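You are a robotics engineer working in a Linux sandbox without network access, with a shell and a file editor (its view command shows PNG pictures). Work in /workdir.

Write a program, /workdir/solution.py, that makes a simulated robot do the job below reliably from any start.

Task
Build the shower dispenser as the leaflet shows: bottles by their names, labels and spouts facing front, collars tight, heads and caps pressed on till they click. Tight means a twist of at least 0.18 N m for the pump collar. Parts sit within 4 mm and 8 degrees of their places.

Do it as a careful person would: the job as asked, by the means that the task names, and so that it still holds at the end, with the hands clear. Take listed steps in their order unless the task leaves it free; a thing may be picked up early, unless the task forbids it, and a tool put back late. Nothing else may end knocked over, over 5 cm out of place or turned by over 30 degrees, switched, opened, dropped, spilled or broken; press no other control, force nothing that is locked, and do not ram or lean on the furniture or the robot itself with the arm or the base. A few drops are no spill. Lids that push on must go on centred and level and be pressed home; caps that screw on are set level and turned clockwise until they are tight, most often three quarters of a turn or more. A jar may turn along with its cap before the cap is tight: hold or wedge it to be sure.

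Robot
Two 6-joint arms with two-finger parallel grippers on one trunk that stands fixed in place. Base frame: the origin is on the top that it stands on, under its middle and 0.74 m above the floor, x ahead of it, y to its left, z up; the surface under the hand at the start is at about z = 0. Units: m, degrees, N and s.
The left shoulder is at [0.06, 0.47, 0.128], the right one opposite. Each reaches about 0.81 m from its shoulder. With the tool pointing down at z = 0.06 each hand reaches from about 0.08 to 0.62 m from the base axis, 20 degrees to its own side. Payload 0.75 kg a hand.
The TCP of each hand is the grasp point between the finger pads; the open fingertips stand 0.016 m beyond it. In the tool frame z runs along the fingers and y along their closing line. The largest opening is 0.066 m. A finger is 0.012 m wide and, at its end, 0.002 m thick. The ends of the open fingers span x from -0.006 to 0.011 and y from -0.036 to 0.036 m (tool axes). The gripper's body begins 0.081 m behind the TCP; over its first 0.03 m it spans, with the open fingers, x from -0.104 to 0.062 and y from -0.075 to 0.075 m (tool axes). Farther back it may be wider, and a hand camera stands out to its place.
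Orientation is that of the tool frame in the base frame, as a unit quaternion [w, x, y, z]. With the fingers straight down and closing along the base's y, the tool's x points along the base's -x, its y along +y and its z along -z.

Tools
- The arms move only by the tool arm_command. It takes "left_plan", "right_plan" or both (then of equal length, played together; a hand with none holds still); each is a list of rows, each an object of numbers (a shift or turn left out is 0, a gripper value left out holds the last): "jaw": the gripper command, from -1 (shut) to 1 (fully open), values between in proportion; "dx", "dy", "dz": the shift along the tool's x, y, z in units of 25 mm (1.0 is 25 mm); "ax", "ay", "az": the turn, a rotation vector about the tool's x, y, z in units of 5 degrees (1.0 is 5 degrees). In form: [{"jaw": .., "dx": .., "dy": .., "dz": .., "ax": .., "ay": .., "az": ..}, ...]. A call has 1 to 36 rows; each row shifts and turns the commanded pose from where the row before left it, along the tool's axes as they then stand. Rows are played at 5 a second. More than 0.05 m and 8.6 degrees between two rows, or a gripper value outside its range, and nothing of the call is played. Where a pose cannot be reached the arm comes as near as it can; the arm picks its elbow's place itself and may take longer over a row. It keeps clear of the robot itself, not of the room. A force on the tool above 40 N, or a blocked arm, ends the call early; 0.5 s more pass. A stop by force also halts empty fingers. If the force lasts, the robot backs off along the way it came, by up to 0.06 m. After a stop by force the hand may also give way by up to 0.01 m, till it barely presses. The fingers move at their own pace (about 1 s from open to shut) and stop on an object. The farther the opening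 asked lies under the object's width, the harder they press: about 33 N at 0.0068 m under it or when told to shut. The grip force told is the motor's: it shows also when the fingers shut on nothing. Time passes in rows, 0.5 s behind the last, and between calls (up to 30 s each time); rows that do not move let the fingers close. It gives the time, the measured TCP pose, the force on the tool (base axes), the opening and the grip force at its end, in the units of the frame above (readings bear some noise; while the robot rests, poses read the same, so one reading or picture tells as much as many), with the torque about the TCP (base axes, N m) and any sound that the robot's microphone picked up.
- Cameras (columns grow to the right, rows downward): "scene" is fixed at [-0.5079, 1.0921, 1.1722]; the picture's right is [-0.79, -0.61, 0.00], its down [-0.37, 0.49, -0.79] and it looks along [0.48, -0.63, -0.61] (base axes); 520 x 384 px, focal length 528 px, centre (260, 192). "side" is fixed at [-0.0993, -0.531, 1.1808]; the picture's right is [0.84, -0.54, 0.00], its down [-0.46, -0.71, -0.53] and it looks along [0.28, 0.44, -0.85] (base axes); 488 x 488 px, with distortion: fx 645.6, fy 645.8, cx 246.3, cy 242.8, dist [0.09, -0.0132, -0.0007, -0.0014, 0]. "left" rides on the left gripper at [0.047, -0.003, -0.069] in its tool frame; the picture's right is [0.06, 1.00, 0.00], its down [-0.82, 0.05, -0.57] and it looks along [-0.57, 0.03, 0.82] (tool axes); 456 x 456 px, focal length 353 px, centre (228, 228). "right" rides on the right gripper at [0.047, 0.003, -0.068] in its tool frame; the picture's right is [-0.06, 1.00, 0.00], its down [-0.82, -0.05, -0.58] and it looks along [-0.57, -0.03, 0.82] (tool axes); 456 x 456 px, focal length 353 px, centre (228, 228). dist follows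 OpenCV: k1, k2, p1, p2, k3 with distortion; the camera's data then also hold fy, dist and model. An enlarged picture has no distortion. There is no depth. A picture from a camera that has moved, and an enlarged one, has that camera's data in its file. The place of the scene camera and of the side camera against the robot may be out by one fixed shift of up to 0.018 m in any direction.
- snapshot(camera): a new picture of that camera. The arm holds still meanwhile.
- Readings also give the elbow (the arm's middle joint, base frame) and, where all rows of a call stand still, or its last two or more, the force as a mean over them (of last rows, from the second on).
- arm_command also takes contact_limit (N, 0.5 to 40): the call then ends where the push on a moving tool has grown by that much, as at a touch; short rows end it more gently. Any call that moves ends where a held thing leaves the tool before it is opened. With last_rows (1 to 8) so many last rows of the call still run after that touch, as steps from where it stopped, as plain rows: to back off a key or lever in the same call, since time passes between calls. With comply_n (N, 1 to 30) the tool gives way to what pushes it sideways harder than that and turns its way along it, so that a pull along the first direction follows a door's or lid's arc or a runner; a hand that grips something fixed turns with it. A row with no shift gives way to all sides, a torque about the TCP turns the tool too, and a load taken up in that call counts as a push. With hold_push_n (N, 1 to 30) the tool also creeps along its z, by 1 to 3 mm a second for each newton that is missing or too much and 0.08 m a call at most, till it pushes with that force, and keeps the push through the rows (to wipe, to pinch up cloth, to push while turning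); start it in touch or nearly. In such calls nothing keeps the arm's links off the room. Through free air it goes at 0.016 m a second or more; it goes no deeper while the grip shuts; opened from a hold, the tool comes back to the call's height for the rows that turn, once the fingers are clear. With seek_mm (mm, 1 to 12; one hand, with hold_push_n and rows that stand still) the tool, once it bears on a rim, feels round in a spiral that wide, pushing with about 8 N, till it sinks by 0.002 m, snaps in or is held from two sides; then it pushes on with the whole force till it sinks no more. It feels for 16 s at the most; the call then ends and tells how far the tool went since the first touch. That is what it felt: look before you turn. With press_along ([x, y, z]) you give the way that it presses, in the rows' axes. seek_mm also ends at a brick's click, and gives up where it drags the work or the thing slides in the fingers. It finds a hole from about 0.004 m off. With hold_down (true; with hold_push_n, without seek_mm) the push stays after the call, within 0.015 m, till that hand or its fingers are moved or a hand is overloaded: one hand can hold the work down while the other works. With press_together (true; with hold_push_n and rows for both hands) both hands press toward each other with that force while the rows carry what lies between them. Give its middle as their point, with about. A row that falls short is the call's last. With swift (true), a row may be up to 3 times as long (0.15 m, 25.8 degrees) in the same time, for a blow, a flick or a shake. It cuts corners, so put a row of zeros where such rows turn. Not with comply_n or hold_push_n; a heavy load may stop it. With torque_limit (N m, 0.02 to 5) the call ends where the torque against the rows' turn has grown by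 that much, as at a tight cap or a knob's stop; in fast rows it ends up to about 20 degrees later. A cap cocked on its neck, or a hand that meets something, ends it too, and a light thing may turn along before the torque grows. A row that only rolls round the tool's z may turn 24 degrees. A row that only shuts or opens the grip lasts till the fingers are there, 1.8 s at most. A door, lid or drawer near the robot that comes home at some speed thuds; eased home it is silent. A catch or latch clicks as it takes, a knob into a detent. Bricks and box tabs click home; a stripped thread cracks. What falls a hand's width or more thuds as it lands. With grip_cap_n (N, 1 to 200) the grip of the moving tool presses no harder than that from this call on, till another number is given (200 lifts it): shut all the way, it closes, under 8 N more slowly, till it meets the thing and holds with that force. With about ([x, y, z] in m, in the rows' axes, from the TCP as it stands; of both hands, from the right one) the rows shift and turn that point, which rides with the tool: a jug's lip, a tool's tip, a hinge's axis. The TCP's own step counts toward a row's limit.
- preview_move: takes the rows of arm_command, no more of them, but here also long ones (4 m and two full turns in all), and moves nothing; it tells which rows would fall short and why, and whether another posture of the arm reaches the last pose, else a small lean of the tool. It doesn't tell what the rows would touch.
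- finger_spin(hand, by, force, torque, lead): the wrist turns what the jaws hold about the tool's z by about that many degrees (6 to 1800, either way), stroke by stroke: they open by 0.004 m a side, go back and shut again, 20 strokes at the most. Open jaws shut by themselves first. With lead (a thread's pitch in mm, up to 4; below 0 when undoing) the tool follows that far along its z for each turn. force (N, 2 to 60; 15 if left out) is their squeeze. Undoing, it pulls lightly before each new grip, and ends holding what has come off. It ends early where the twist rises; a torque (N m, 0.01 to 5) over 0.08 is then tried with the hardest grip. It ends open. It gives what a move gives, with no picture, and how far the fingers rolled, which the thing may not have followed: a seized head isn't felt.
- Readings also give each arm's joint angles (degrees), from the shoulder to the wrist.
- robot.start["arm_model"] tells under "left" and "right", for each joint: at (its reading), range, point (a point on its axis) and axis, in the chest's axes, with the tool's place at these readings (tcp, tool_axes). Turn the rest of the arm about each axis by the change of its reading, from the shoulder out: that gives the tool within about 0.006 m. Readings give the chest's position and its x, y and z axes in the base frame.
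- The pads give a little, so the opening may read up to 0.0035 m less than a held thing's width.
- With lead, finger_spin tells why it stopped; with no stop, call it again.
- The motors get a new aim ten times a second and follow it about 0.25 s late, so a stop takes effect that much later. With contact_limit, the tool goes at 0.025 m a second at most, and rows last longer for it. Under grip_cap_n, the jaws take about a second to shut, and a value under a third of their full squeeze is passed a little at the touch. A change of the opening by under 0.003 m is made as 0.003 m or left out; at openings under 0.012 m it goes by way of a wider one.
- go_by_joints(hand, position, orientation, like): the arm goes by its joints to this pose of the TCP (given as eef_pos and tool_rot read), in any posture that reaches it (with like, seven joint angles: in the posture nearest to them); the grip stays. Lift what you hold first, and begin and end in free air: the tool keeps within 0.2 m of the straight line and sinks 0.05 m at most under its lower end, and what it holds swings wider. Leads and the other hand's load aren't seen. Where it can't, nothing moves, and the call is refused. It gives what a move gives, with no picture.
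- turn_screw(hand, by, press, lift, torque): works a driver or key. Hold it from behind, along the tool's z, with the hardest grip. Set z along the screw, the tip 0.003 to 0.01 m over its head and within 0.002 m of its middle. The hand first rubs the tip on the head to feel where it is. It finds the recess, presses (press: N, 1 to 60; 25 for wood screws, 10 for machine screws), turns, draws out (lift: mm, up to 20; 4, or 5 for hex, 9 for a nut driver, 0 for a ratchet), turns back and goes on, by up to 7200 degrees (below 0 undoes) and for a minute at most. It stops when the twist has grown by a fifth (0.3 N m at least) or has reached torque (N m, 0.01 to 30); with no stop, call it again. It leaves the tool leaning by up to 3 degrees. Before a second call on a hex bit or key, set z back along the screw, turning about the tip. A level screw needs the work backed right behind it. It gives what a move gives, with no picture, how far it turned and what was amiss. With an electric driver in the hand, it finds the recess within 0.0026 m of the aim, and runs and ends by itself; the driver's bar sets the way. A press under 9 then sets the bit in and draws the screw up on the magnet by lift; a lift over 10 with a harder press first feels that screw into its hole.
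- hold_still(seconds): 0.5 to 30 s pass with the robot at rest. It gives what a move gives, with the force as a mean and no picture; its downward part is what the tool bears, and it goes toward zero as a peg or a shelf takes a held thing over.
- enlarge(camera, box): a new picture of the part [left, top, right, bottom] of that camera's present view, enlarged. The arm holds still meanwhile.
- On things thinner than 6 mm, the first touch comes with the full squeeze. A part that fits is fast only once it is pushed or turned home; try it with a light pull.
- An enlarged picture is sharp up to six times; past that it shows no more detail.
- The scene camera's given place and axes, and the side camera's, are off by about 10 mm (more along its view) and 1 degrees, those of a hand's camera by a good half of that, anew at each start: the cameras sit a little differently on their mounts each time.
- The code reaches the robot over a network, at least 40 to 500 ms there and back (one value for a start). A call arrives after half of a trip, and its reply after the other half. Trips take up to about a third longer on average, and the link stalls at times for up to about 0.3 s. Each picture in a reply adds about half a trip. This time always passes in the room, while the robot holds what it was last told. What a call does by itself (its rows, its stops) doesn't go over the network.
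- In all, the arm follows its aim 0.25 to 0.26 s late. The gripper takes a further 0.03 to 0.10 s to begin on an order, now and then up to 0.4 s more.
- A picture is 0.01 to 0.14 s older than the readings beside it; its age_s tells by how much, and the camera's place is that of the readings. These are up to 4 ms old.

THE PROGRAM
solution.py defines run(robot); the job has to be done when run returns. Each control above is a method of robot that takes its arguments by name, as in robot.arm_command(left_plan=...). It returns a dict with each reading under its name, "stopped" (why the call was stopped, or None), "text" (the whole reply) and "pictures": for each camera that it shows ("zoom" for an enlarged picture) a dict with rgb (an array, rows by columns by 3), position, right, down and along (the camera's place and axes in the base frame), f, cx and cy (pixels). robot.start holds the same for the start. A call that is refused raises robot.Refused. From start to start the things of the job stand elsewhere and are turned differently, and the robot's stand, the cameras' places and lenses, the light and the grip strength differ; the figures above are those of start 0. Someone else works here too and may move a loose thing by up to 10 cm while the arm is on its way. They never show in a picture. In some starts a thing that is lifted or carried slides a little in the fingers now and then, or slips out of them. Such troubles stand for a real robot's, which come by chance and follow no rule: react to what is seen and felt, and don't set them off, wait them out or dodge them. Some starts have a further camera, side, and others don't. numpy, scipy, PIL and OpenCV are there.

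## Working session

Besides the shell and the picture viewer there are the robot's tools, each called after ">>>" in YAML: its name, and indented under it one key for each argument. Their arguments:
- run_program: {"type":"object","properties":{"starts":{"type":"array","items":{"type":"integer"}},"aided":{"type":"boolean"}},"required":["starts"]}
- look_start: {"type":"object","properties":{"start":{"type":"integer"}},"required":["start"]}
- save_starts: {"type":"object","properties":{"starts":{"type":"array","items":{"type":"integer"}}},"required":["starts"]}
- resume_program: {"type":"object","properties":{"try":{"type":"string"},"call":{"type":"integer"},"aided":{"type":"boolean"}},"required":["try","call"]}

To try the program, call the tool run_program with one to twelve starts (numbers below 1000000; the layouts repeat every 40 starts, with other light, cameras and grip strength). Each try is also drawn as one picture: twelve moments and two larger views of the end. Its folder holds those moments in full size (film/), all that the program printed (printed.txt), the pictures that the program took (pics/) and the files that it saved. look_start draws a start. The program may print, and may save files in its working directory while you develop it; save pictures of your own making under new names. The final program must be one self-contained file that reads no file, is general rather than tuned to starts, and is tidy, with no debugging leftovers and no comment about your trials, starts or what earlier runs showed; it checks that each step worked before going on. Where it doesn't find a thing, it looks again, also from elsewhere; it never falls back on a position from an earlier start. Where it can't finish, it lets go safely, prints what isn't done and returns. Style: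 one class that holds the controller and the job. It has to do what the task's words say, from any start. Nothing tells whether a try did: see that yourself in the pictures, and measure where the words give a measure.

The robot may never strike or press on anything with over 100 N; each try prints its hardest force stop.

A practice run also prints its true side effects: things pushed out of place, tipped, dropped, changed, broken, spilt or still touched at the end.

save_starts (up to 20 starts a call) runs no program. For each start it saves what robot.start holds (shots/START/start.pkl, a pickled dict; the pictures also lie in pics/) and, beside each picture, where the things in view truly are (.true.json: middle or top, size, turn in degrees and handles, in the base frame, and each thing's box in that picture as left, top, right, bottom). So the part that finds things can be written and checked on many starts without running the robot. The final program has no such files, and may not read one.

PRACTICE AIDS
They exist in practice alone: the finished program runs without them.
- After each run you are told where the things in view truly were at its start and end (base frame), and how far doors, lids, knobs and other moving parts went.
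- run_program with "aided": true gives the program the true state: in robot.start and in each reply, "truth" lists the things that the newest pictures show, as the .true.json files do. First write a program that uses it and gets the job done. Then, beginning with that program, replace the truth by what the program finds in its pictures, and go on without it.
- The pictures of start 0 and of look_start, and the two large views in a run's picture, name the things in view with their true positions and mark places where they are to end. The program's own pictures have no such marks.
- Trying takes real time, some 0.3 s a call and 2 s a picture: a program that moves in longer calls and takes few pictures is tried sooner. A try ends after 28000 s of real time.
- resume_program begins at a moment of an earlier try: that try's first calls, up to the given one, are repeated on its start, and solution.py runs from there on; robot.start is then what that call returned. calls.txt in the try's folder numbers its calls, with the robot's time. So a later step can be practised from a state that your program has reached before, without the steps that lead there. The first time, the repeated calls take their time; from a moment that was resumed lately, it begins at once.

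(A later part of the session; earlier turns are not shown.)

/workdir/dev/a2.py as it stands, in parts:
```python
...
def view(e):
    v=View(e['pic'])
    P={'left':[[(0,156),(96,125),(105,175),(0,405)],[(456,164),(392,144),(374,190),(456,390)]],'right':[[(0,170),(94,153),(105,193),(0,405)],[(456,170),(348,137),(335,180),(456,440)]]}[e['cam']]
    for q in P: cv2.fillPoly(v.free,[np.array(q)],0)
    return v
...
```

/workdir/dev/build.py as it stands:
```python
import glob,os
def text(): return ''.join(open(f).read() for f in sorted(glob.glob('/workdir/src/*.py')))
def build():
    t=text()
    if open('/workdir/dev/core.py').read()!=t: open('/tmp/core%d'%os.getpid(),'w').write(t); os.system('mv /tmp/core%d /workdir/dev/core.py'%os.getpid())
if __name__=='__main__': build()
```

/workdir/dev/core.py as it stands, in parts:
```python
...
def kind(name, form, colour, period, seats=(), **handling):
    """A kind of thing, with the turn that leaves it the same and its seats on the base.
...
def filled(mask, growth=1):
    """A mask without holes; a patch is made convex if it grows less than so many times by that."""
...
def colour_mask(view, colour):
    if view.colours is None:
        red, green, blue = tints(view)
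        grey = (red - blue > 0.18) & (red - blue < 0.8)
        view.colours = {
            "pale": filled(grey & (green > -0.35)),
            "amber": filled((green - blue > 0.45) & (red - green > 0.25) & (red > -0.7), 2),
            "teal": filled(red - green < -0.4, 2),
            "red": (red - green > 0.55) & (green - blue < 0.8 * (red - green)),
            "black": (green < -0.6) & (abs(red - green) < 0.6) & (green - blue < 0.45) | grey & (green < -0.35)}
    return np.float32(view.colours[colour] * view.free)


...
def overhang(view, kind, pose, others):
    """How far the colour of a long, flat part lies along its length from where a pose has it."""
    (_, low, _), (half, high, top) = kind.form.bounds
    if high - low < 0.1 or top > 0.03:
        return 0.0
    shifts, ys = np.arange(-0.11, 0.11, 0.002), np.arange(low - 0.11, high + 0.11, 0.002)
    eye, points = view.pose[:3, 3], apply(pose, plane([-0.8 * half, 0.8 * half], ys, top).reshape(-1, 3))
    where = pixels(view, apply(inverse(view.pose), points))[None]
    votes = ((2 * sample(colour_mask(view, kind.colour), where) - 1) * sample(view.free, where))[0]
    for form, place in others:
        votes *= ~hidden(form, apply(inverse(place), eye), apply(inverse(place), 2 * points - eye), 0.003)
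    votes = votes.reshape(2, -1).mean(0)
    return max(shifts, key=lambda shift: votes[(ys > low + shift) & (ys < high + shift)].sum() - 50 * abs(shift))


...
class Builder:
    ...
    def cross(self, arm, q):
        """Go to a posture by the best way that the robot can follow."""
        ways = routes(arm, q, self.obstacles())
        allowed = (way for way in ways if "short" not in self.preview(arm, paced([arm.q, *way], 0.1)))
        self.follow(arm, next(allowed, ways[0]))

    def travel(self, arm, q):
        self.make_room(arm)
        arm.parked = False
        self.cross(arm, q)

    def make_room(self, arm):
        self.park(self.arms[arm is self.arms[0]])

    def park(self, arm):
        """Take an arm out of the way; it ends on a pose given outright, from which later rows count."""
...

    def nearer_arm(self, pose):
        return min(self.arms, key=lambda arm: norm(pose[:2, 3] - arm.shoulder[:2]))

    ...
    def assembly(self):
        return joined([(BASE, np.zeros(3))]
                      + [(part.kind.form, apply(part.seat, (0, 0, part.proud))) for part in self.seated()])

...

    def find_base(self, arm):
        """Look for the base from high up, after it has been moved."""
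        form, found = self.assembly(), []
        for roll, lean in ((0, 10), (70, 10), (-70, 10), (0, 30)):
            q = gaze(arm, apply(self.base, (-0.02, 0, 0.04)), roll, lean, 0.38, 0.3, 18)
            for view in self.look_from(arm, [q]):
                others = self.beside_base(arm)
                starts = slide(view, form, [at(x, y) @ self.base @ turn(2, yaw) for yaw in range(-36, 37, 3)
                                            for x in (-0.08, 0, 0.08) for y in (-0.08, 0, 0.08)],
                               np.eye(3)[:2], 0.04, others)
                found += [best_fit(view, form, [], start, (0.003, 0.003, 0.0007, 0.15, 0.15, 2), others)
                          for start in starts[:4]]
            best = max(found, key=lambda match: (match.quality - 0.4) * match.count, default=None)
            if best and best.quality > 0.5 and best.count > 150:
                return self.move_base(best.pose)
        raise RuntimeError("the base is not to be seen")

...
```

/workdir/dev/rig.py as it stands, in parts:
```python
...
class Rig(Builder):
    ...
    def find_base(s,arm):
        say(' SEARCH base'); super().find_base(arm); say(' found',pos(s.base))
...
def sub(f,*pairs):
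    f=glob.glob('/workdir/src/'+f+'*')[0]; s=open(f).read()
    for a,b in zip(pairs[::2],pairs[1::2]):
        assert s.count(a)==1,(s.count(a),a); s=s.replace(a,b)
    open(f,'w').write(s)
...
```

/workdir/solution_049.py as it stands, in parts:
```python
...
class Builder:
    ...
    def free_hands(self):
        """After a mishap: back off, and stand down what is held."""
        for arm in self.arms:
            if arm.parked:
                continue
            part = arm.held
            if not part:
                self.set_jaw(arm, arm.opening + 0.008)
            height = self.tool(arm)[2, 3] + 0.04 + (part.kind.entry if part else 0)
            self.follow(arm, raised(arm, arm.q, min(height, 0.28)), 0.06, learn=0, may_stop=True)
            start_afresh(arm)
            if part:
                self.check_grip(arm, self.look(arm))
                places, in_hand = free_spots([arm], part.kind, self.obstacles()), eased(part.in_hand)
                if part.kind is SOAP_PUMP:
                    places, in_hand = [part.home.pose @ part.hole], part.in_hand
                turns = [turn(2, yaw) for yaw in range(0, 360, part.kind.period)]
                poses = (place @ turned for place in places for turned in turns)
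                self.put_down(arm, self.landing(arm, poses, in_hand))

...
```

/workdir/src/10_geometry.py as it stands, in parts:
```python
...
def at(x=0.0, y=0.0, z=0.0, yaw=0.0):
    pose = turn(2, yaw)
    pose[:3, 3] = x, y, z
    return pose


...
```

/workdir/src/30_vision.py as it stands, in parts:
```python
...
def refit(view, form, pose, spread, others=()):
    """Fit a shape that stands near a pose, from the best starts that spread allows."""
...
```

View /workdir/view/a.png

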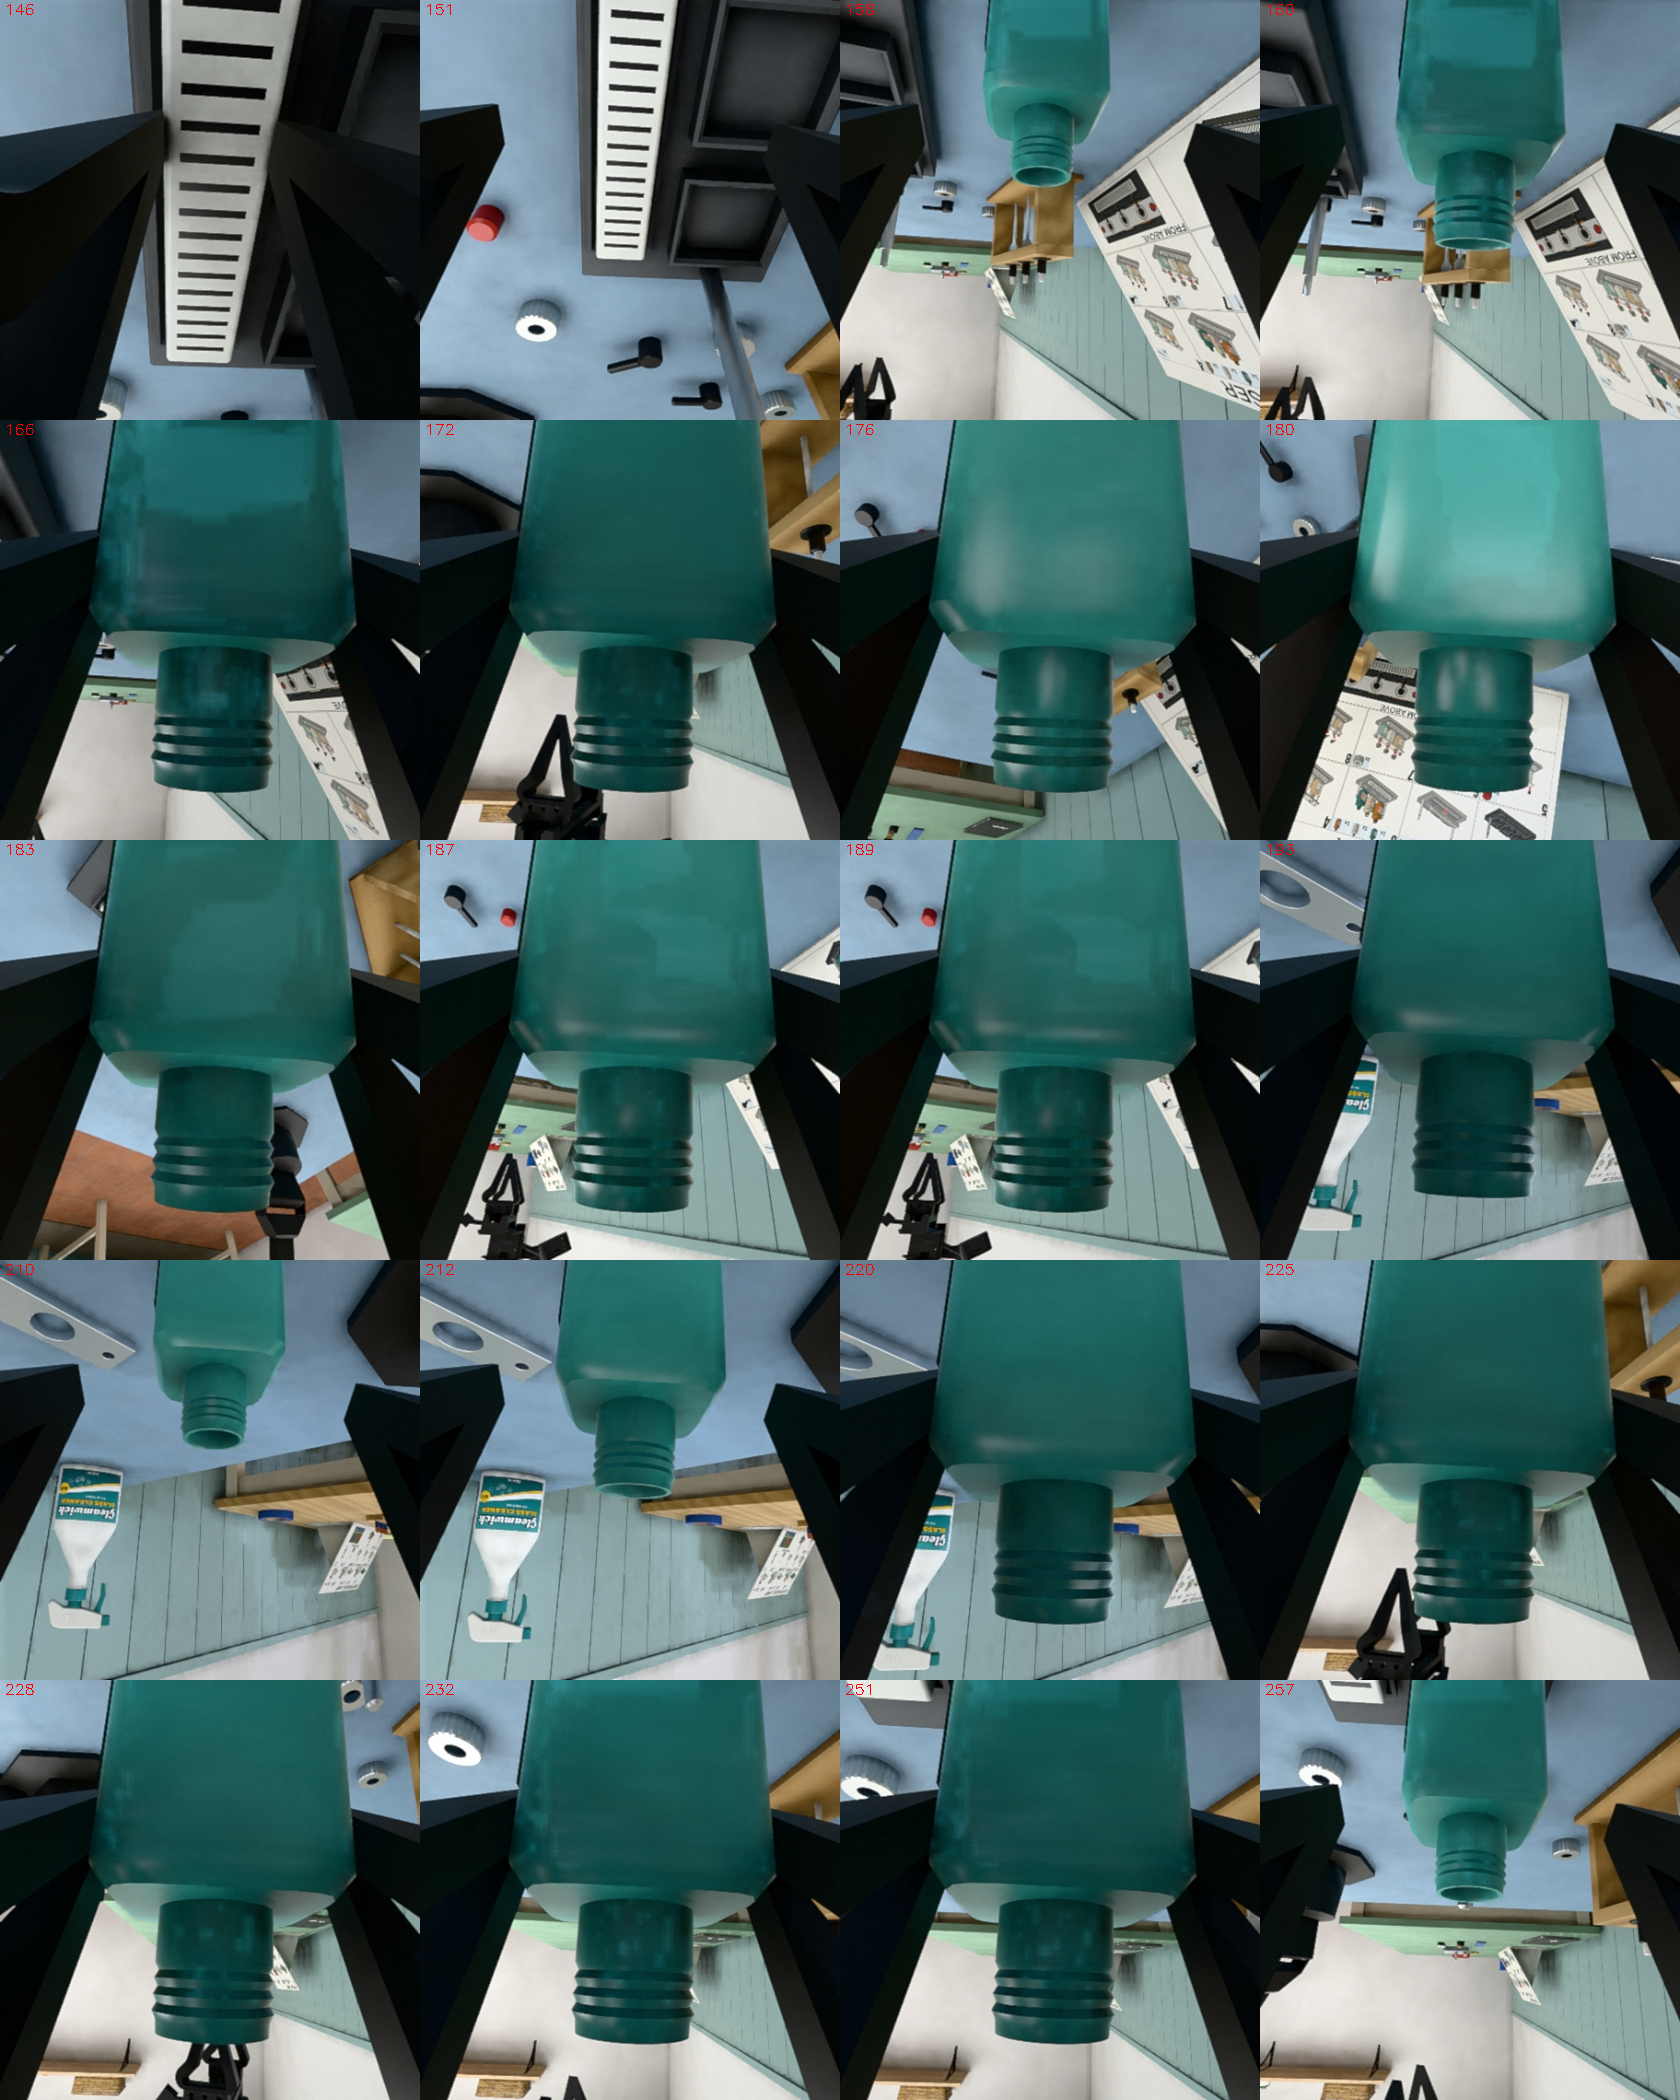

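```bash
cd /workdir/dev && cat > /tmp/fix1.py <<'E'
from rig import *
sub('32','''        view.colours = {
            "pale": filled(grey & (green > -0.35)),''','''        glaring = (view.rgb.min(2) > 235) & (red > 0.15)
        view.colours = {
            "pale": filled(grey & (green > -0.35) | glaring),''',
'''    """How far the colour of a long, flat part lies along its length from where a pose has it."""''',
'''    """How far a long, flat part lies along its length from where a pose has it: its colour tells,
    unless its edges speak against that."""''',
'''    return max(shifts, key=lambda shift: votes[(ys > low + shift) & (ys < high + shift)].sum() - 50 * abs(shift))
''','''    shift = max(shifts, key=lambda shift: votes[(ys > low + shift) & (ys < high + shift)].sum() - 50 * abs(shift))
    if abs(shift) > 0.005:
        here, there = (refit(view, kind.form, pose @ at(y=y), (0.001, 0.0015, 0.0012, 0.3, 0.3, 0.5), others)
                       for y in (0, shift))
        if there.quality < here.quality - 0.06:
            return 0.0
    return shift
''')
sub('40','''    def find_base(self, arm):
        """Look for the base from high up, after it has been moved."""
        form, found = self.assembly(), []
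        for roll, lean in ((0, 10), (70, 10), (-70, 10), (0, 30)):
''','''    def find_base(self, first):
        """Look for the base from high up, in case it has been moved; if need be with the other hand."""
        form, found = self.assembly(), []
        for arm, (roll, lean) in itertools.product((first, self.other(first)),
                                                   ((0, 10), (70, 10), (-70, 10), (0, 30))):
''','''        self.make_room(arm)
        arm.parked = False
        self.cross(arm, q)

    def make_room(self, arm):
        self.park(self.arms[arm is self.arms[0]])
''','''        self.park(self.other(arm))
        arm.parked = False
        self.cross(arm, q)
''','''        self.make_room(arm)
        return "last pose"''','''        self.park(self.other(arm))
        return "last pose"''',
'''    def nearer_arm(self, pose):''','''    def other(self, arm):
        return self.arms[arm is self.arms[0]]

    def nearer_arm(self, pose):''')
E
PYTHONPATH=. python3 /tmp/fix1.py && python3 lint.py && grep -n "parked" ../src/*.py
```

```text
Traceback (most recent call last):
  File "/tmp/fix1.py", line 1, in <module>
    from rig import *
  File "/workdir/dev/rig.py", line 4, in <module>
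    from core import *
  File "/workdir/dev/core.py", line 7, in <module>
    import cv2
ModuleNotFoundError: No module named 'cv2'
```

```bash
cd /workdir/dev && echo "PYTHONPATH=$PYTHONPATH"; ls /tmp/fix1.py && diff -r ../src ../src_048 && python3 - < /tmp/fix1.py && python3 lint.py && grep -n "parked" ../src/*.py
```

```text
/tmp/fix1.py
unused globals []
unknown attrs [] unused methods []
unused locals spot {'score'}
unused locals tool {'self'}
lines 2016 long []
../src/35_motion.py:18:                 parked=False)
../src/40_job.py:107:        arm.parked = False
../src/40_job.py:112:        if not arm.parked:
../src/40_job.py:119:            arm.command, arm.bias, arm.parked = q, np.zeros(6), True
../src/40_job.py:175:        arm.parked, arm.error = False, 0 * ERROR_SPREAD
../src/40_job.py:772:            if arm.parked:
```

```bash
cd /workdir/dev && python3 - <<'E'
from rig import *
sub('40','''            if arm.parked:
                continue
            part = arm.held
            if not part:''','''            part = arm.held
            if arm.parked and not part:
                continue
            if not part:''')
E
python3 lint.py | tail -1; cat q6.py; timeout 560 python3 q6.py 048 2>&1 | tail -14 | cut -c1-200
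```

```text
lines 2016 long []
"""q6.py RUN... : take_stock offline on saved surveys"""
from rig import *
_s=core.surest; B={}
def su(v,k,*a):
    r=_s(v,k,*a); B.setdefault(k.name,[]).append(r.sure); return r
core.surest=su
for r in sys.argv[1:]:
  for f in sorted(glob.glob('/workdir/runs/%s*/cal.ck'%r.replace('_','_start'))):
    B.clear(); j=load(f); S=[]; j.scan=lambda: S.append(1) or j.views; j.read_label=lambda *a: None; t=time.time(); Builder.take_stock(j,j.views); T={}
    for v in j.views:
        for t_ in v.truth or []:
            if t_['name'] in TRUE: T[(t_['name'],*np.round(t_['centre'][:2],2))]=t_
    bad=[]
    for p in j.parts:
        if p.lost: bad.append(p.kind.name+' LOST'); continue
        d=[norm(apply(p.pose,p.kind.form.bounds.mean(0))[:2]-t_['centre'][:2]) for t_ in T.values() if TRUE[t_['name']] is p.kind]
        if d and min(d)>.01: bad.append('%s %.3f'%(p.kind.name,min(d)))
    print(f.split('/')[-2],*['%.2f'%sorted(v)[-min(len(v),len(KIND[k].seats) or 1)] for k,v in B.items()],bad,'%.0fs'%(time.time()-t),'scan'*len(S),flush=True)
048_start59 0.86 0.91 0.89 0.86 0.95 0.91 0.93 0.80 0.79 0.82 [] 19s 
048_start60 0.85 0.88 0.95 0.95 0.99 0.91 0.92 0.90 0.88 0.99 [] 18s 
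048_start61 0.90 0.84 0.93 0.90 0.99 0.94 0.88 0.74 0.86 0.99 [] 18s 
048_start62 0.95 0.85 0.95 0.85 0.99 0.89 0.99 0.77 0.81 0.86 [] 19s 
048_start63 0.95 0.91 0.91 0.87 0.99 0.90 0.91 0.88 0.95 0.96 [] 20s 
048_start65 0.88 0.91 0.98 0.98 0.99 0.89 0.92 0.89 0.87 0.99 [] 19s 
048_start66 0.85 0.92 0.94 0.93 0.98 0.86 0.96 0.83 0.91 0.98 [] 19s 
048_start67 0.89 0.93 0.93 0.95 0.86 0.93 0.97 0.50 0.89 0.97 ['pump collar LOST'] 25s scan
048_start84 0.93 0.88 0.96 0.94 0.98 0.91 0.92 0.77 0.78 0.96 [] 19s 
048_start98 0.94 0.89 0.81 0.78 0.88 0.92 0.93 0.84 0.83 0.92 [] 20s 
```

```bash
cd /workdir && cp -r src src_050 && printf "import sys; sys.path.insert(0,'/workdir/dev')\nfrom rig import run\n" > solution.py
```

```text
(no output)
```

>>> run_program:
  starts: [70,73,117,119,120,121,122,123,125,126]
  aided: true

```text
start 70: the program ran to its end; ended at 2059 s after 1213 calls; force stops 0; side effects: none; picture: runs/050_start70/film.png
truly, at the start (base frame, m): lock bar middle [0.369, 0.433, 0.004], turned 177.0 degrees; drip grid middle [0.079, 0.174, 0.007], turned -77.0 degrees; shampoo dispenser bottle middle [0.313, 0.341, 0.056], turned 69.0 degrees; soap pump middle [0.487, -0.121, 0.074], turned -91.0 degrees; conditioner dispenser bottle middle [0.364, 0.532, 0.056], turned -149.0 degrees; soap pump middle [0.486, -0.171, 0.074], turned -91.0 degrees; shower gel dispenser bottle middle [0.399, 0.116, 0.056], turned -52.0 degrees; pump collar middle [0.381, -0.155, 0.008], turned -128.0 degrees; pump head middle [0.14, -0.097, 0.009], turned -85.0 degrees; pump collar middle [0.354, -0.215, 0.008], turned -62.0 degrees; pump head middle [0.273, -0.205, 0.009], turned -80.0 degrees; pump collar middle [0.284, -0.305, 0.008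], turned -98.0 degrees; pump head middle [0.132, -0.304, 0.009], turned -109.0 degrees; lock cap middle [0.161, 0.059, 0.008], turned -108.0 degrees; lock cap middle [0.184, 0.12, 0.008], turned -105.0 degrees; dispenser base middle [0.28, 0.05, 0.065], turned -90.0 degrees
truly, at the end (base frame, m): lock bar middle [0.299, 0.049, 0.115], turned 90.0 degrees; drip grid middle [0.244, 0.051, 0.029], turned -90.0 degrees; shampoo dispenser bottle middle [0.3, 0.122, 0.078], turned -92.0 degrees; soap pump middle [0.301, 0.122, 0.1], turned -31.0 degrees; conditioner dispenser bottle middle [0.3, 0.05, 0.078], turned -91.0 degrees; soap pump middle [0.3, 0.05, 0.1], turned -60.0 degrees; shower gel dispenser bottle middle [0.3, -0.022, 0.078], turned -92.0 degrees; soap pump middle [0.3, -0.022, 0.1], turned -64.0 degrees; pump collar middle [0.3, 0.122, 0.131], turned -135.0 degrees; pump head middle [0.286, 0.122, 0.162], turned -91.0 degrees; pump collar middle [0.3, 0.05, 0.131], turned -145.0 degrees; pump head middle [0.285, 0.05, 0.162], turned -90.0 degrees; pump collar middle [0.3, -0.022, 0.131], turned -78.0 degrees; pump head middle [0.285, -0.022, 0.162], turned -90.0 degrees; lock cap middle [0.3, -0.063, 0.127], turned -168.0 degrees; lock cap middle [0.3, 0.163, 0.127], turned -11.0 degrees
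truly, parts that move: glass cleaner trigger turns from 0 (shut) to 20 (open) degrees: -0 at the start, -0 to -0 on the way, -0 at the end
DONE
16 seen, worst 2.2 mm 2 deg; OK

start 73: the program ran to its end; ended at 2022 s after 1205 calls; force stops 0; side effects: none; picture: runs/050_start73/film.png
truly, at the start (base frame, m): lock bar middle [0.229, 0.4, 0.004], turned -138.0 degrees; drip grid middle [0.034, 0.128, 0.007], turned -141.0 degrees; shampoo dispenser bottle middle [0.423, 0.4, 0.056], turned 127.0 degrees; soap pump middle [0.47, -0.174, 0.074], turned -83.0 degrees; conditioner dispenser bottle middle [0.404, 0.499, 0.056], turned 140.0 degrees; soap pump middle [0.476, -0.223, 0.074], turned -83.0 degrees; shower gel dispenser bottle middle [0.407, 0.208, 0.056], turned -108.0 degrees; soap pump middle [0.483, -0.273, 0.074], turned -83.0 degrees; pump collar middle [0.381, -0.068, 0.008], turned -71.0 degrees; pump head middle [0.098, -0.068, 0.009], turned -69.0 degrees; pump collar middle [0.347, -0.13, 0.008], turned -91.0 degrees; pump head middle [0.197, -0.164, 0.009], turned -65.0 degrees; pump collar middle [0.342, -0.194, 0.008], turned 107.0 degrees; pump head middle [0.256, -0.241, 0.009], turned -103.0 degrees; lock cap middle [0.164, 0.107, 0.008], turned -81.0 degrees; lock cap middle [0.124, 0.026, 0.008], turned -83.0 degrees
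truly, at the end (base frame, m): lock bar middle [0.3, 0.05, 0.115], turned 90.0 degrees; drip grid middle [0.244, 0.05, 0.029], turned -90.0 degrees; shampoo dispenser bottle middle [0.3, 0.122, 0.078], turned -92.0 degrees; soap pump middle [0.3, 0.122, 0.1], turned -12.0 degrees; conditioner dispenser bottle middle [0.3, 0.049, 0.078], turned -91.0 degrees; soap pump middle [0.3, 0.05, 0.1], turned -58.0 degrees; shower gel dispenser bottle middle [0.301, -0.022, 0.078], turned -90.0 degrees; soap pump middle [0.3, -0.022, 0.1], turned -45.0 degrees; pump collar middle [0.3, 0.122, 0.131], turned 114.0 degrees; pump head middle [0.285, 0.122, 0.162], turned -90.0 degrees; pump collar middle [0.3, 0.049, 0.131], turned -97.0 degrees; pump head middle [0.285, 0.05, 0.162], turned -91.0 degrees; pump collar middle [0.301, -0.022, 0.131], turned 153.0 degrees; pump head middle [0.285, -0.022, 0.162], turned -90.0 degrees; lock cap middle [0.3, 0.163, 0.127], turned 9.0 degrees; lock cap middle [0.3, -0.063, 0.127], turned 22.0 degrees
Trying again: the lock bar slipped out of the fingers
DONE
16 seen, worst 1.1 mm 2 deg; OK

start 117: the program ran to its end; ended at 2503 s after 1267 calls; force stops 0; side effects: none; picture: runs/050_start117/film.png
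truly, at the start (base frame, m): lock bar middle [0.312, 0.23, 0.004], turned -89.0 degrees; drip grid middle [0.147, 0.211, 0.007], turned -40.0 degrees; shampoo dispenser bottle middle [0.488, 0.22, 0.056], turned -97.0 degrees; soap pump middle [0.474, -0.185, 0.074], turned -102.0 degrees; conditioner dispenser bottle middle [0.479, 0.3, 0.056], turned 153.0 degrees; soap pump middle [0.464, -0.234, 0.074], turned -102.0 degrees; shower gel dispenser bottle middle [0.402, 0.099, 0.056], turned -81.0 degrees; soap pump middle [0.454, -0.283, 0.074], turned -102.0 degrees; pump collar middle [0.186, -0.242, 0.008], turned -84.0 degrees; pump head middle [0.111, -0.156, 0.009], turned 40.0 degrees; pump collar middle [0.345, -0.262, 0.008], turned -73.0 degrees; pump head middle [0.264, -0.288, 0.009], turned -62.0 degrees; pump collar middle [0.421, -0.374, 0.008], turned -55.0 degrees; pump head middle [0.331, -0.356, 0.009], turned -90.0 degrees; lock cap middle [0.096, 0.007, 0.008], turned -41.0 degrees; lock cap middle [0.163, -0.148, 0.008], turned -115.0 degrees
truly, at the end (base frame, m): lock bar middle [0.3, -0.051, 0.115], turned -90.0 degrees; drip grid middle [0.245, -0.051, 0.029], turned -90.0 degrees; shampoo dispenser bottle middle [0.3, 0.021, 0.078], turned -90.0 degrees; conditioner dispenser bottle middle [0.3, -0.051, 0.078], turned -91.0 degrees; shower gel dispenser bottle middle [0.301, -0.123, 0.078], turned -90.0 degrees; soap pump middle [0.3, -0.122, 0.1], turned -132.0 degrees; pump collar middle [0.3, -0.051, 0.131], turned -142.0 degrees; pump head middle [0.286, 0.021, 0.162], turned -90.0 degrees; pump collar middle [0.3, 0.021, 0.131], turned -37.0 degrees; pump head middle [0.286, -0.05, 0.162], turned -90.0 degrees; pump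 collar middle [0.301, -0.123, 0.131], turned -2.0 degrees; pump head middle [0.285, -0.122, 0.162], turned -90.0 degrees; lock cap middle [0.3, 0.063, 0.127], turned -104.0 degrees; lock cap middle [0.3, -0.163, 0.127], turned -101.0 degrees; pump stand middle [0.464, -0.234, 0.054], turned -102.0 degrees; glass cleaner trigger middle [0.635, 0.553, 0.225], turned to -0.0 degrees (shut 0.0, open 20.0)
truly, parts that move: glass cleaner trigger turns from 0 (shut) to 20 (open) degrees: -0 at the start, -0 to -0 on the way, -0 at the end
DONE
14 seen, worst 1.2 mm 1 deg; OK

start 119: the program ran to its end; ended at 2059 s after 1211 calls; force stops 0; side effects: none; picture: runs/050_start119/film.png
truly, at the start (base frame, m): lock bar middle [0.221, 0.378, 0.004], turned -82.0 degrees; drip grid middle [0.048, 0.219, 0.007], turned 125.0 degrees; shampoo dispenser bottle middle [0.391, 0.284, 0.056], turned -85.0 degrees; soap pump middle [0.358, -0.154, 0.074], turned -82.0 degrees; conditioner dispenser bottle middle [0.408, 0.423, 0.056], turned 151.0 degrees; soap pump middle [0.365, -0.204, 0.074], turned -82.0 degrees; shower gel dispenser bottle middle [0.37, 0.167, 0.056], turned -172.0 degrees; soap pump middle [0.372, -0.253, 0.074], turned -82.0 degrees; pump collar middle [0.379, -0.028, 0.008], turned -52.0 degrees; pump head middle [0.086, -0.084, 0.009], turned 143.0 degrees; pump collar middle [0.276, -0.144, 0.008], turned -88.0 degrees; pump head middle [0.157, -0.145, 0.009], turned -97.0 degrees; pump collar middle [0.281, -0.327, 0.008], turned -97.0 degrees; pump head middle [0.232, -0.22, 0.009], turned 71.0 degrees; lock cap middle [0.194, 0.206, 0.008], turned -75.0 degrees; lock cap middle [0.135, 0.061, 0.008], turned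 50.0 degrees
truly, at the end (base frame, m): lock bar middle [0.25, 0.049, 0.115], turned -90.0 degrees; drip grid middle [0.194, 0.05, 0.029], turned 90.0 degrees; shampoo dispenser bottle middle [0.251, 0.122, 0.078], turned -90.0 degrees; soap pump middle [0.251, 0.122, 0.1], turned -133.0 degrees; conditioner dispenser bottle middle [0.25, 0.05, 0.078], turned -92.0 degrees; soap pump middle [0.25, 0.049, 0.1], turned -45.0 degrees; shower gel dispenser bottle middle [0.25, -0.022, 0.078], turned -92.0 degrees; soap pump middle [0.25, -0.023, 0.1], turned -50.0 degrees; pump collar middle [0.251, 0.122, 0.131], turned -86.0 degrees; pump head middle [0.236, 0.122, 0.162], turned -90.0 degrees; pump collar middle [0.25, 0.05, 0.131], turned -65.0 degrees; pump head middle [0.235, 0.049, 0.162], turned -90.0 degrees; pump collar middle [0.25, -0.022, 0.131], turned -167.0 degrees; pump head middle [0.235, -0.022, 0.162], turned -91.0 degrees; lock cap middle [0.25, 0.163, 0.127], turned -46.0 degrees; lock cap middle [0.25, -0.063, 0.127], turned -53.0 degrees
DONE
16 seen, worst 1.5 mm 2 deg; OK

start 120: the program ran to its end; ended at 1957 s after 1176 calls; force stops 0; side effects: none; picture: runs/050_start120/film.png
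truly, at the start (base frame, m): lock bar middle [0.311, 0.341, 0.004], turned -95.0 degrees; drip grid middle [0.186, 0.314, 0.007], turned -82.0 degrees; shampoo dispenser bottle middle [0.391, 0.299, 0.056], turned 84.0 degrees; soap pump middle [0.478, -0.16, 0.074], turned -100.0 degrees; conditioner dispenser bottle middle [0.422, 0.369, 0.056], turned 12.0 degrees; soap pump middle [0.469, -0.21, 0.074], turned -100.0 degrees; shower gel dispenser bottle middle [0.393, 0.166, 0.056], turned -171.0 degrees; soap pump middle [0.46, -0.259, 0.074], turned -100.0 degrees; pump collar middle [0.313, -0.155, 0.008], turned -59.0 degrees; pump head middle [0.244, -0.125, 0.009], turned -80.0 degrees; pump collar middle [0.376, -0.187, 0.008], turned -70.0 degrees; pump head middle [0.107, -0.215, 0.009], turned -121.0 degrees; pump collar middle [0.336, -0.307, 0.008], turned -54.0 degrees; pump head middle [0.203, -0.206, 0.009], turned -59.0 degrees; lock cap middle [0.147, 0.095, 0.008], turned -50.0 degrees; lock cap middle [0.157, -0.034, 0.008], turned -61.0 degrees
truly, at the end (base frame, m): lock bar middle [0.3, 0.05, 0.115], turned 90.0 degrees; drip grid middle [0.244, 0.05, 0.029], turned -90.0 degrees; shampoo dispenser bottle middle [0.3, 0.122, 0.078], turned -92.0 degrees; soap pump middle [0.3, 0.122, 0.1], turned -48.0 degrees; conditioner dispenser bottle middle [0.3, 0.05, 0.078], turned -92.0 degrees; soap pump middle [0.3, 0.05, 0.1], turned -40.0 degrees; shower gel dispenser bottle middle [0.3, -0.022, 0.078], turned -91.0 degrees; soap pump middle [0.3, -0.022, 0.1], turned -75.0 degrees; pump collar middle [0.3, 0.122, 0.131], turned -139.0 degrees; pump head middle [0.286, 0.122, 0.162], turned -90.0 degrees; pump collar middle [0.3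, 0.05, 0.131], turned -31.0 degrees; pump head middle [0.285, -0.022, 0.162], turned -90.0 degrees; pump collar middle [0.3, -0.022, 0.131], turned 4.0 degrees; pump head middle [0.285, 0.05, 0.162], turned -91.0 degrees; lock cap middle [0.3, 0.163, 0.127], turned -18.0 degrees; lock cap middle [0.3, -0.063, 0.127], turned -104.0 degrees
DONE
16 seen, worst 0.6 mm 2 deg; OK

start 121: the program ran to its end; ended at 2161 s after 1208 calls; force stops 0; side effects: none; picture: runs/050_start121/film.png
truly, at the start (base frame, m): lock bar middle [0.198, 0.236, 0.004], turned -102.0 degrees; drip grid middle [0.051, 0.223, 0.007], turned -77.0 degrees; shampoo dispenser bottle middle [0.304, 0.199, 0.056], turned 89.0 degrees; soap pump middle [0.38, -0.314, 0.074], turned -87.0 degrees; conditioner dispenser bottle middle [0.401, 0.252, 0.056], turned -5.0 degrees; soap pump middle [0.383, -0.364, 0.074], turned -87.0 degrees; shower gel dispenser bottle middle [0.321, 0.123, 0.056], turned -110.0 degrees; soap pump middle [0.385, -0.414, 0.074], turned -87.0 degrees; pump collar middle [0.257, -0.312, 0.008], turned -71.0 degrees; pump head middle [0.095, -0.275, 0.009], turned -112.0 degrees; pump collar middle [0.296, -0.376, 0.008], turned -103.0 degrees; pump head middle [0.171, -0.286, 0.009], turned -85.0 degrees; pump collar middle [0.247, -0.46, 0.008], turned -118.0 degrees; pump head middle [0.189, -0.365, 0.009], turned 144.0 degrees; lock cap middle [0.11, -0.068, 0.008], turned -63.0 degrees; lock cap middle [0.07, -0.157, 0.008], turned -33.0 degrees
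truly, at the end (base frame, m): lock bar middle [0.25, -0.101, 0.115], turned 90.0 degrees; drip grid middle [0.193, -0.101, 0.029], turned -90.0 degrees; shampoo dispenser bottle middle [0.251, -0.028, 0.078], turned -90.0 degrees; soap pump middle [0.251, -0.028, 0.1], turned -62.0 degrees; conditioner dispenser bottle middle [0.25, -0.1, 0.078], turned -93.0 degrees; soap pump middle [0.25, -0.1, 0.1], turned 10.0 degrees; shower gel dispenser bottle middle [0.25, -0.172, 0.078], turned -92.0 degrees; soap pump middle [0.25, -0.172, 0.1], turned -90.0 degrees; pump collar middle [0.251, -0.028, 0.131], turned 75.0 degrees; pump head middle [0.235, -0.1, 0.162], turned -90.0 degrees; pump collar middle [0.25, -0.1, 0.131], turned 8.0 degrees; pump head middle [0.236, -0.028, 0.162], turned -91.0 degrees; pump collar middle [0.25, -0.172, 0.131], turned -31.0 degrees; pump head middle [0.236, -0.172, 0.162], turned -90.0 degrees; lock cap middle [0.25, 0.013, 0.127], turned -41.0 degrees; lock cap middle [0.25, -0.213, 0.127], turned 177.0 degrees
DONE
16 seen, worst 1.5 mm 3 deg; OK

start 122: the program ran to its end; ended at 2005 s after 1180 calls; force stops 0; side effects: none; picture: runs/050_start122/film.png
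truly, at the start (base frame, m): lock bar middle [0.475, 0.168, 0.004], turned -96.0 degrees; drip grid middle [0.231, 0.382, 0.007], turned -138.0 degrees; shampoo dispenser bottle middle [0.41, 0.371, 0.056], turned -85.0 degrees; soap pump middle [0.439, -0.088, 0.074], turned -78.0 degrees; conditioner dispenser bottle middle [0.445, 0.456, 0.056], turned -1.0 degrees; soap pump middle [0.449, -0.137, 0.074], turned -78.0 degrees; shower gel dispenser bottle middle [0.25, 0.248, 0.056], turned -118.0 degrees; soap pump middle [0.459, -0.186, 0.074], turned -78.0 degrees; pump collar middle [0.288, -0.129, 0.008], turned 75.0 degrees; pump head middle [0.159, -0.051, 0.009], turned -125.0 degrees; pump collar middle [0.357, -0.186, 0.008], turned -16.0 degrees; pump head middle [0.165, -0.178, 0.009], turned -110.0 degrees; pump collar middle [0.387, -0.265, 0.008], turned -92.0 degrees; pump head middle [0.302, -0.317, 0.009], turned -107.0 degrees; lock cap middle [0.087, 0.078, 0.008], turned 103.0 degrees; lock cap middle [0.155, 0.065, 0.008], turned 11.0 degrees
truly, at the end (base frame, m): lock bar middle [0.301, 0.05, 0.115], turned -90.0 degrees; drip grid middle [0.244, 0.05, 0.029], turned 90.0 degrees; shampoo dispenser bottle middle [0.3, 0.122, 0.078], turned -92.0 degrees; soap pump middle [0.301, 0.122, 0.1], turned -91.0 degrees; conditioner dispenser bottle middle [0.3, 0.05, 0.078], turned -92.0 degrees; soap pump middle [0.3, 0.05, 0.1], turned -60.0 degrees; shower gel dispenser bottle middle [0.3, -0.022, 0.078], turned -92.0 degrees; soap pump middle [0.301, -0.022, 0.1], turned -47.0 degrees; pump collar middle [0.3, 0.122, 0.131], turned -7.0 degrees; pump head middle [0.286, 0.122, 0.162], turned -90.0 degrees; pump collar middle [0.3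, 0.05, 0.131], turned 68.0 degrees; pump head middle [0.285, 0.05, 0.162], turned -91.0 degrees; pump collar middle [0.3, -0.022, 0.131], turned -42.0 degrees; pump head middle [0.286, -0.022, 0.162], turned -90.0 degrees; lock cap middle [0.3, -0.063, 0.127], turned 163.0 degrees; lock cap middle [0.3, 0.163, 0.127], turned -81.0 degrees
DONE
16 seen, worst 1.4 mm 2 deg; OK

start 123: the program ran to its end; ended at 2079 s after 1176 calls; force stops 0; side effects: none; picture: runs/050_start123/film.png
truly, at the start (base frame, m): lock bar middle [0.185, 0.219, 0.004], turned -8.0 degrees; drip grid middle [0.487, 0.148, 0.007], turned -109.0 degrees; shampoo dispenser bottle middle [0.362, 0.223, 0.056], turned 77.0 degrees; soap pump middle [0.477, -0.136, 0.074], turned -89.0 degrees; conditioner dispenser bottle middle [0.295, 0.356, 0.056], turned -41.0 degrees; soap pump middle [0.477, -0.186, 0.074], turned -89.0 degrees; shower gel dispenser bottle middle [0.395, 0.131, 0.056], turned -55.0 degrees; soap pump middle [0.478, -0.236, 0.074], turned -89.0 degrees; pump collar middle [0.38, -0.192, 0.008], turned -105.0 degrees; pump head middle [0.105, -0.091, 0.009], turned -97.0 degrees; pump collar middle [0.296, -0.244, 0.008], turned -96.0 degrees; pump head middle [0.183, -0.194, 0.009], turned -46.0 degrees; pump collar middle [0.374, -0.342, 0.008], turned -121.0 degrees; pump head middle [0.296, -0.353, 0.009], turned -87.0 degrees; lock cap middle [0.189, 0.055, 0.008], turned 82.0 degrees; lock cap middle [0.245, -0.172, 0.008], turned 82.0 degrees
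truly, at the end (base frame, m): lock bar middle [0.301, 0.001, 0.115], turned -90.0 degrees; drip grid middle [0.244, 0.0, 0.029], turned 90.0 degrees; shampoo dispenser bottle middle [0.3, 0.072, 0.078], turned -92.0 degrees; conditioner dispenser bottle middle [0.3, 0.0, 0.078], turned -91.0 degrees; shower gel dispenser bottle middle [0.301, -0.072, 0.078], turned -90.0 degrees; soap pump middle [0.3, -0.072, 0.1], turned -60.0 degrees; pump collar middle [0.3, 0.072, 0.131], turned -99.0 degrees; pump head middle [0.285, 0.072, 0.162], turned -90.0 degrees; pump collar middle [0.3, 0.0, 0.131], turned -89.0 degrees; pump head middle [0.286, 0.0, 0.162], turned -90.0 degrees; pump collar middle [0.301, -0.072, 0.131], turned 9.0 degrees; pump head middle [0.285, -0.072, 0.162], turned -90.0 degrees; lock cap middle [0.3, 0.113, 0.127], turned 173.0 degrees; lock cap middle [0.3, -0.113, 0.127], turned -142.0 degrees; pump stand middle [0.477, -0.186, 0.054], turned -89.0 degrees
DONE
14 seen, worst 1.7 mm 2 deg; OK

start 125: the program ran to its end; ended at 2411 s after 1422 calls; force stops 0; side effects: none; picture: runs/050_start125/film.png
truly, at the start (base frame, m): lock bar middle [0.21, 0.441, 0.004], turned -74.0 degrees; drip grid middle [0.134, 0.238, 0.007], turned -166.0 degrees; shampoo dispenser bottle middle [0.548, 0.259, 0.056], turned 73.0 degrees; soap pump middle [0.413, -0.1, 0.074], turned -60.0 degrees; conditioner dispenser bottle middle [0.411, 0.336, 0.056], turned -178.0 degrees; soap pump middle [0.438, -0.144, 0.074], turned -60.0 degrees; shower gel dispenser bottle middle [0.435, 0.19, 0.056], turned -162.0 degrees; soap pump middle [0.462, -0.187, 0.074], turned -60.0 degrees; pump collar middle [0.285, -0.119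, 0.008], turned -81.0 degrees; pump head middle [0.179, -0.093, 0.009], turned -67.0 degrees; pump collar middle [0.321, -0.229, 0.008], turned -107.0 degrees; pump head middle [0.18, -0.172, 0.009], turned -60.0 degrees; pump collar middle [0.302, -0.294, 0.008], turned -80.0 degrees; pump head middle [0.15, -0.27, 0.009], turned -97.0 degrees; lock cap middle [0.129, 0.159, 0.008], turned 23.0 degrees; lock cap middle [0.176, 0.043, 0.008], turned 150.0 degrees
truly, at the end (base frame, m): lock bar middle [0.3, 0.05, 0.115], turned 90.0 degrees; drip grid middle [0.244, 0.05, 0.029], turned 90.0 degrees; shampoo dispenser bottle middle [0.3, 0.123, 0.078], turned -90.0 degrees; soap pump middle [0.3, 0.122, 0.1], turned -44.0 degrees; conditioner dispenser bottle middle [0.301, 0.05, 0.078], turned -90.0 degrees; soap pump middle [0.3, 0.05, 0.1], turned -50.0 degrees; shower gel dispenser bottle middle [0.3, -0.022, 0.078], turned -90.0 degrees; soap pump middle [0.3, -0.022, 0.1], turned -41.0 degrees; pump collar middle [0.3, 0.123, 0.131], turned -2.0 degrees; pump head middle [0.285, 0.122, 0.162], turned -90.0 degrees; pump collar middle [0.301, 0.05, 0.131], turned 58.0 degrees; pump head middle [0.285, 0.05, 0.162], turned -90.0 degrees; pump collar middle [0.3, -0.022, 0.131], turned -16.0 degrees; pump head middle [0.285, -0.022, 0.162], turned -90.0 degrees; lock cap middle [0.3, -0.063, 0.127], turned -9.0 degrees; lock cap middle [0.3, 0.163, 0.127], turned -46.0 degrees
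Trying again: the pump collar is not to be seen
Trying again: the pump collar is not to be seen
DONE
16 seen, worst 1.1 mm 3 deg; OK

start 126: the program ran to its end; ended at 2154 s after 1216 calls; force stops 0; side effects: none; picture: runs/050_start126/film.png
truly, at the start (base frame, m): lock bar middle [0.393, 0.443, 0.004], turned 1.0 degrees; drip grid middle [0.153, 0.288, 0.007], turned -25.0 degrees; shampoo dispenser bottle middle [0.334, 0.151, 0.056], turned 90.0 degrees; soap pump middle [0.411, -0.326, 0.074], turned -92.0 degrees; conditioner dispenser bottle middle [0.338, 0.275, 0.056], turned -73.0 degrees; soap pump middle [0.409, -0.375, 0.074], turned -92.0 degrees; shower gel dispenser bottle middle [0.387, 0.041, 0.056], turned -2.0 degrees; soap pump middle [0.408, -0.425, 0.074], turned -92.0 degrees; pump collar middle [0.392, -0.137, 0.008], turned -100.0 degrees; pump head middle [0.187, -0.239, 0.009], turned 117.0 degrees; pump collar middle [0.295, -0.324, 0.008], turned -103.0 degrees; pump head middle [0.173, -0.342, 0.009], turned -83.0 degrees; pump collar middle [0.287, -0.414, 0.008], turned 100.0 degrees; pump head middle [0.098, -0.347, 0.009], turned -50.0 degrees; lock cap middle [0.18, -0.082, 0.008], turned -128.0 degrees; lock cap middle [0.134, -0.182, 0.008], turned 30.0 degrees
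truly, at the end (base frame, m): lock bar middle [0.3, -0.049, 0.115], turned 90.0 degrees; drip grid middle [0.245, -0.051, 0.029], turned -90.0 degrees; shampoo dispenser bottle middle [0.3, 0.022, 0.078], turned -92.0 degrees; soap pump middle [0.3, 0.022, 0.1], turned -70.0 degrees; conditioner dispenser bottle middle [0.3, -0.049, 0.078], turned -91.0 degrees; soap pump middle [0.301, -0.049, 0.1], turned -41.0 degrees; shower gel dispenser bottle middle [0.3, -0.122, 0.078], turned -92.0 degrees; pump collar middle [0.3, 0.022, 0.131], turned -167.0 degrees; pump head middle [0.286, 0.022, 0.162], turned -90.0 degrees; pump collar middle [0.3, -0.049, 0.131], turned 40.0 degrees; pump head middle [0.286, -0.05, 0.162], turned -90.0 degrees; pump collar middle [0.3, -0.122, 0.131], turned 128.0 degrees; pump head middle [0.285, -0.123, 0.162], turned -90.0 degrees; lock cap middle [0.3, 0.063, 0.127], turned -112.0 degrees; lock cap middle [0.3, -0.163, 0.127], turned 29.0 degrees; pump stand middle [0.409, -0.376, 0.054], turned -92.0 degrees
DONE
15 seen, worst 2.2 mm 4 deg; OK
```

```bash
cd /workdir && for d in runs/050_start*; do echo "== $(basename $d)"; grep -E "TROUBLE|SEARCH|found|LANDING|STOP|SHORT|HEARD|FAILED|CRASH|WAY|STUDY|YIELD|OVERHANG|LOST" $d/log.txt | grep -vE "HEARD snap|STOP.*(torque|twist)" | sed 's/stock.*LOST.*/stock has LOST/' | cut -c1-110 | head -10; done
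```

```text
== 050_start117
#149  SEARCH base
#167  found (0.301 -0.050 0.000 y0 t0)
== 050_start119
#72    OVERHANG 0.004
== 050_start120
#1034  SEARCH pump head
#1041  found (0.191 -0.283 0.000 y44 t0)
== 050_start121
#921  SEARCH base
#924  found (0.244 -0.102 0.000 y0 t0)
#931    STUDY True
== 050_start122
#1075  SEARCH base
#1078  found (0.297 0.049 0.000 y-0 t0)
#1085    STUDY True
== 050_start123
== 050_start125
#742  SEARCH pump collar
#810  TROUBLE the pump collar is not to be seen
#812  SEARCH pump collar
#883  TROUBLE the pump collar is not to be seen
#885  SEARCH pump collar
#939  found (0.324 -0.231 -0.000 y-0 t0)
#1072  SEARCH pump collar
#1079  found (0.304 -0.295 0.000 y-0 t0)
#1126  SEARCH base
#1129  found (0.303 0.049 0.000 y0 t0)
== 050_start126
#698    STUDY True
== 050_start70
== 050_start73
#277   HEARD thud arm_command
#277   STOP stopped in row 8 (left hand): the held thing left the tool; the commanded pose is now the measured
#277  TROUBLE the lock bar slipped out of the fingers
#279  SEARCH lock bar
#286  found (0.238 0.394 -0.000 y130 t0)
```

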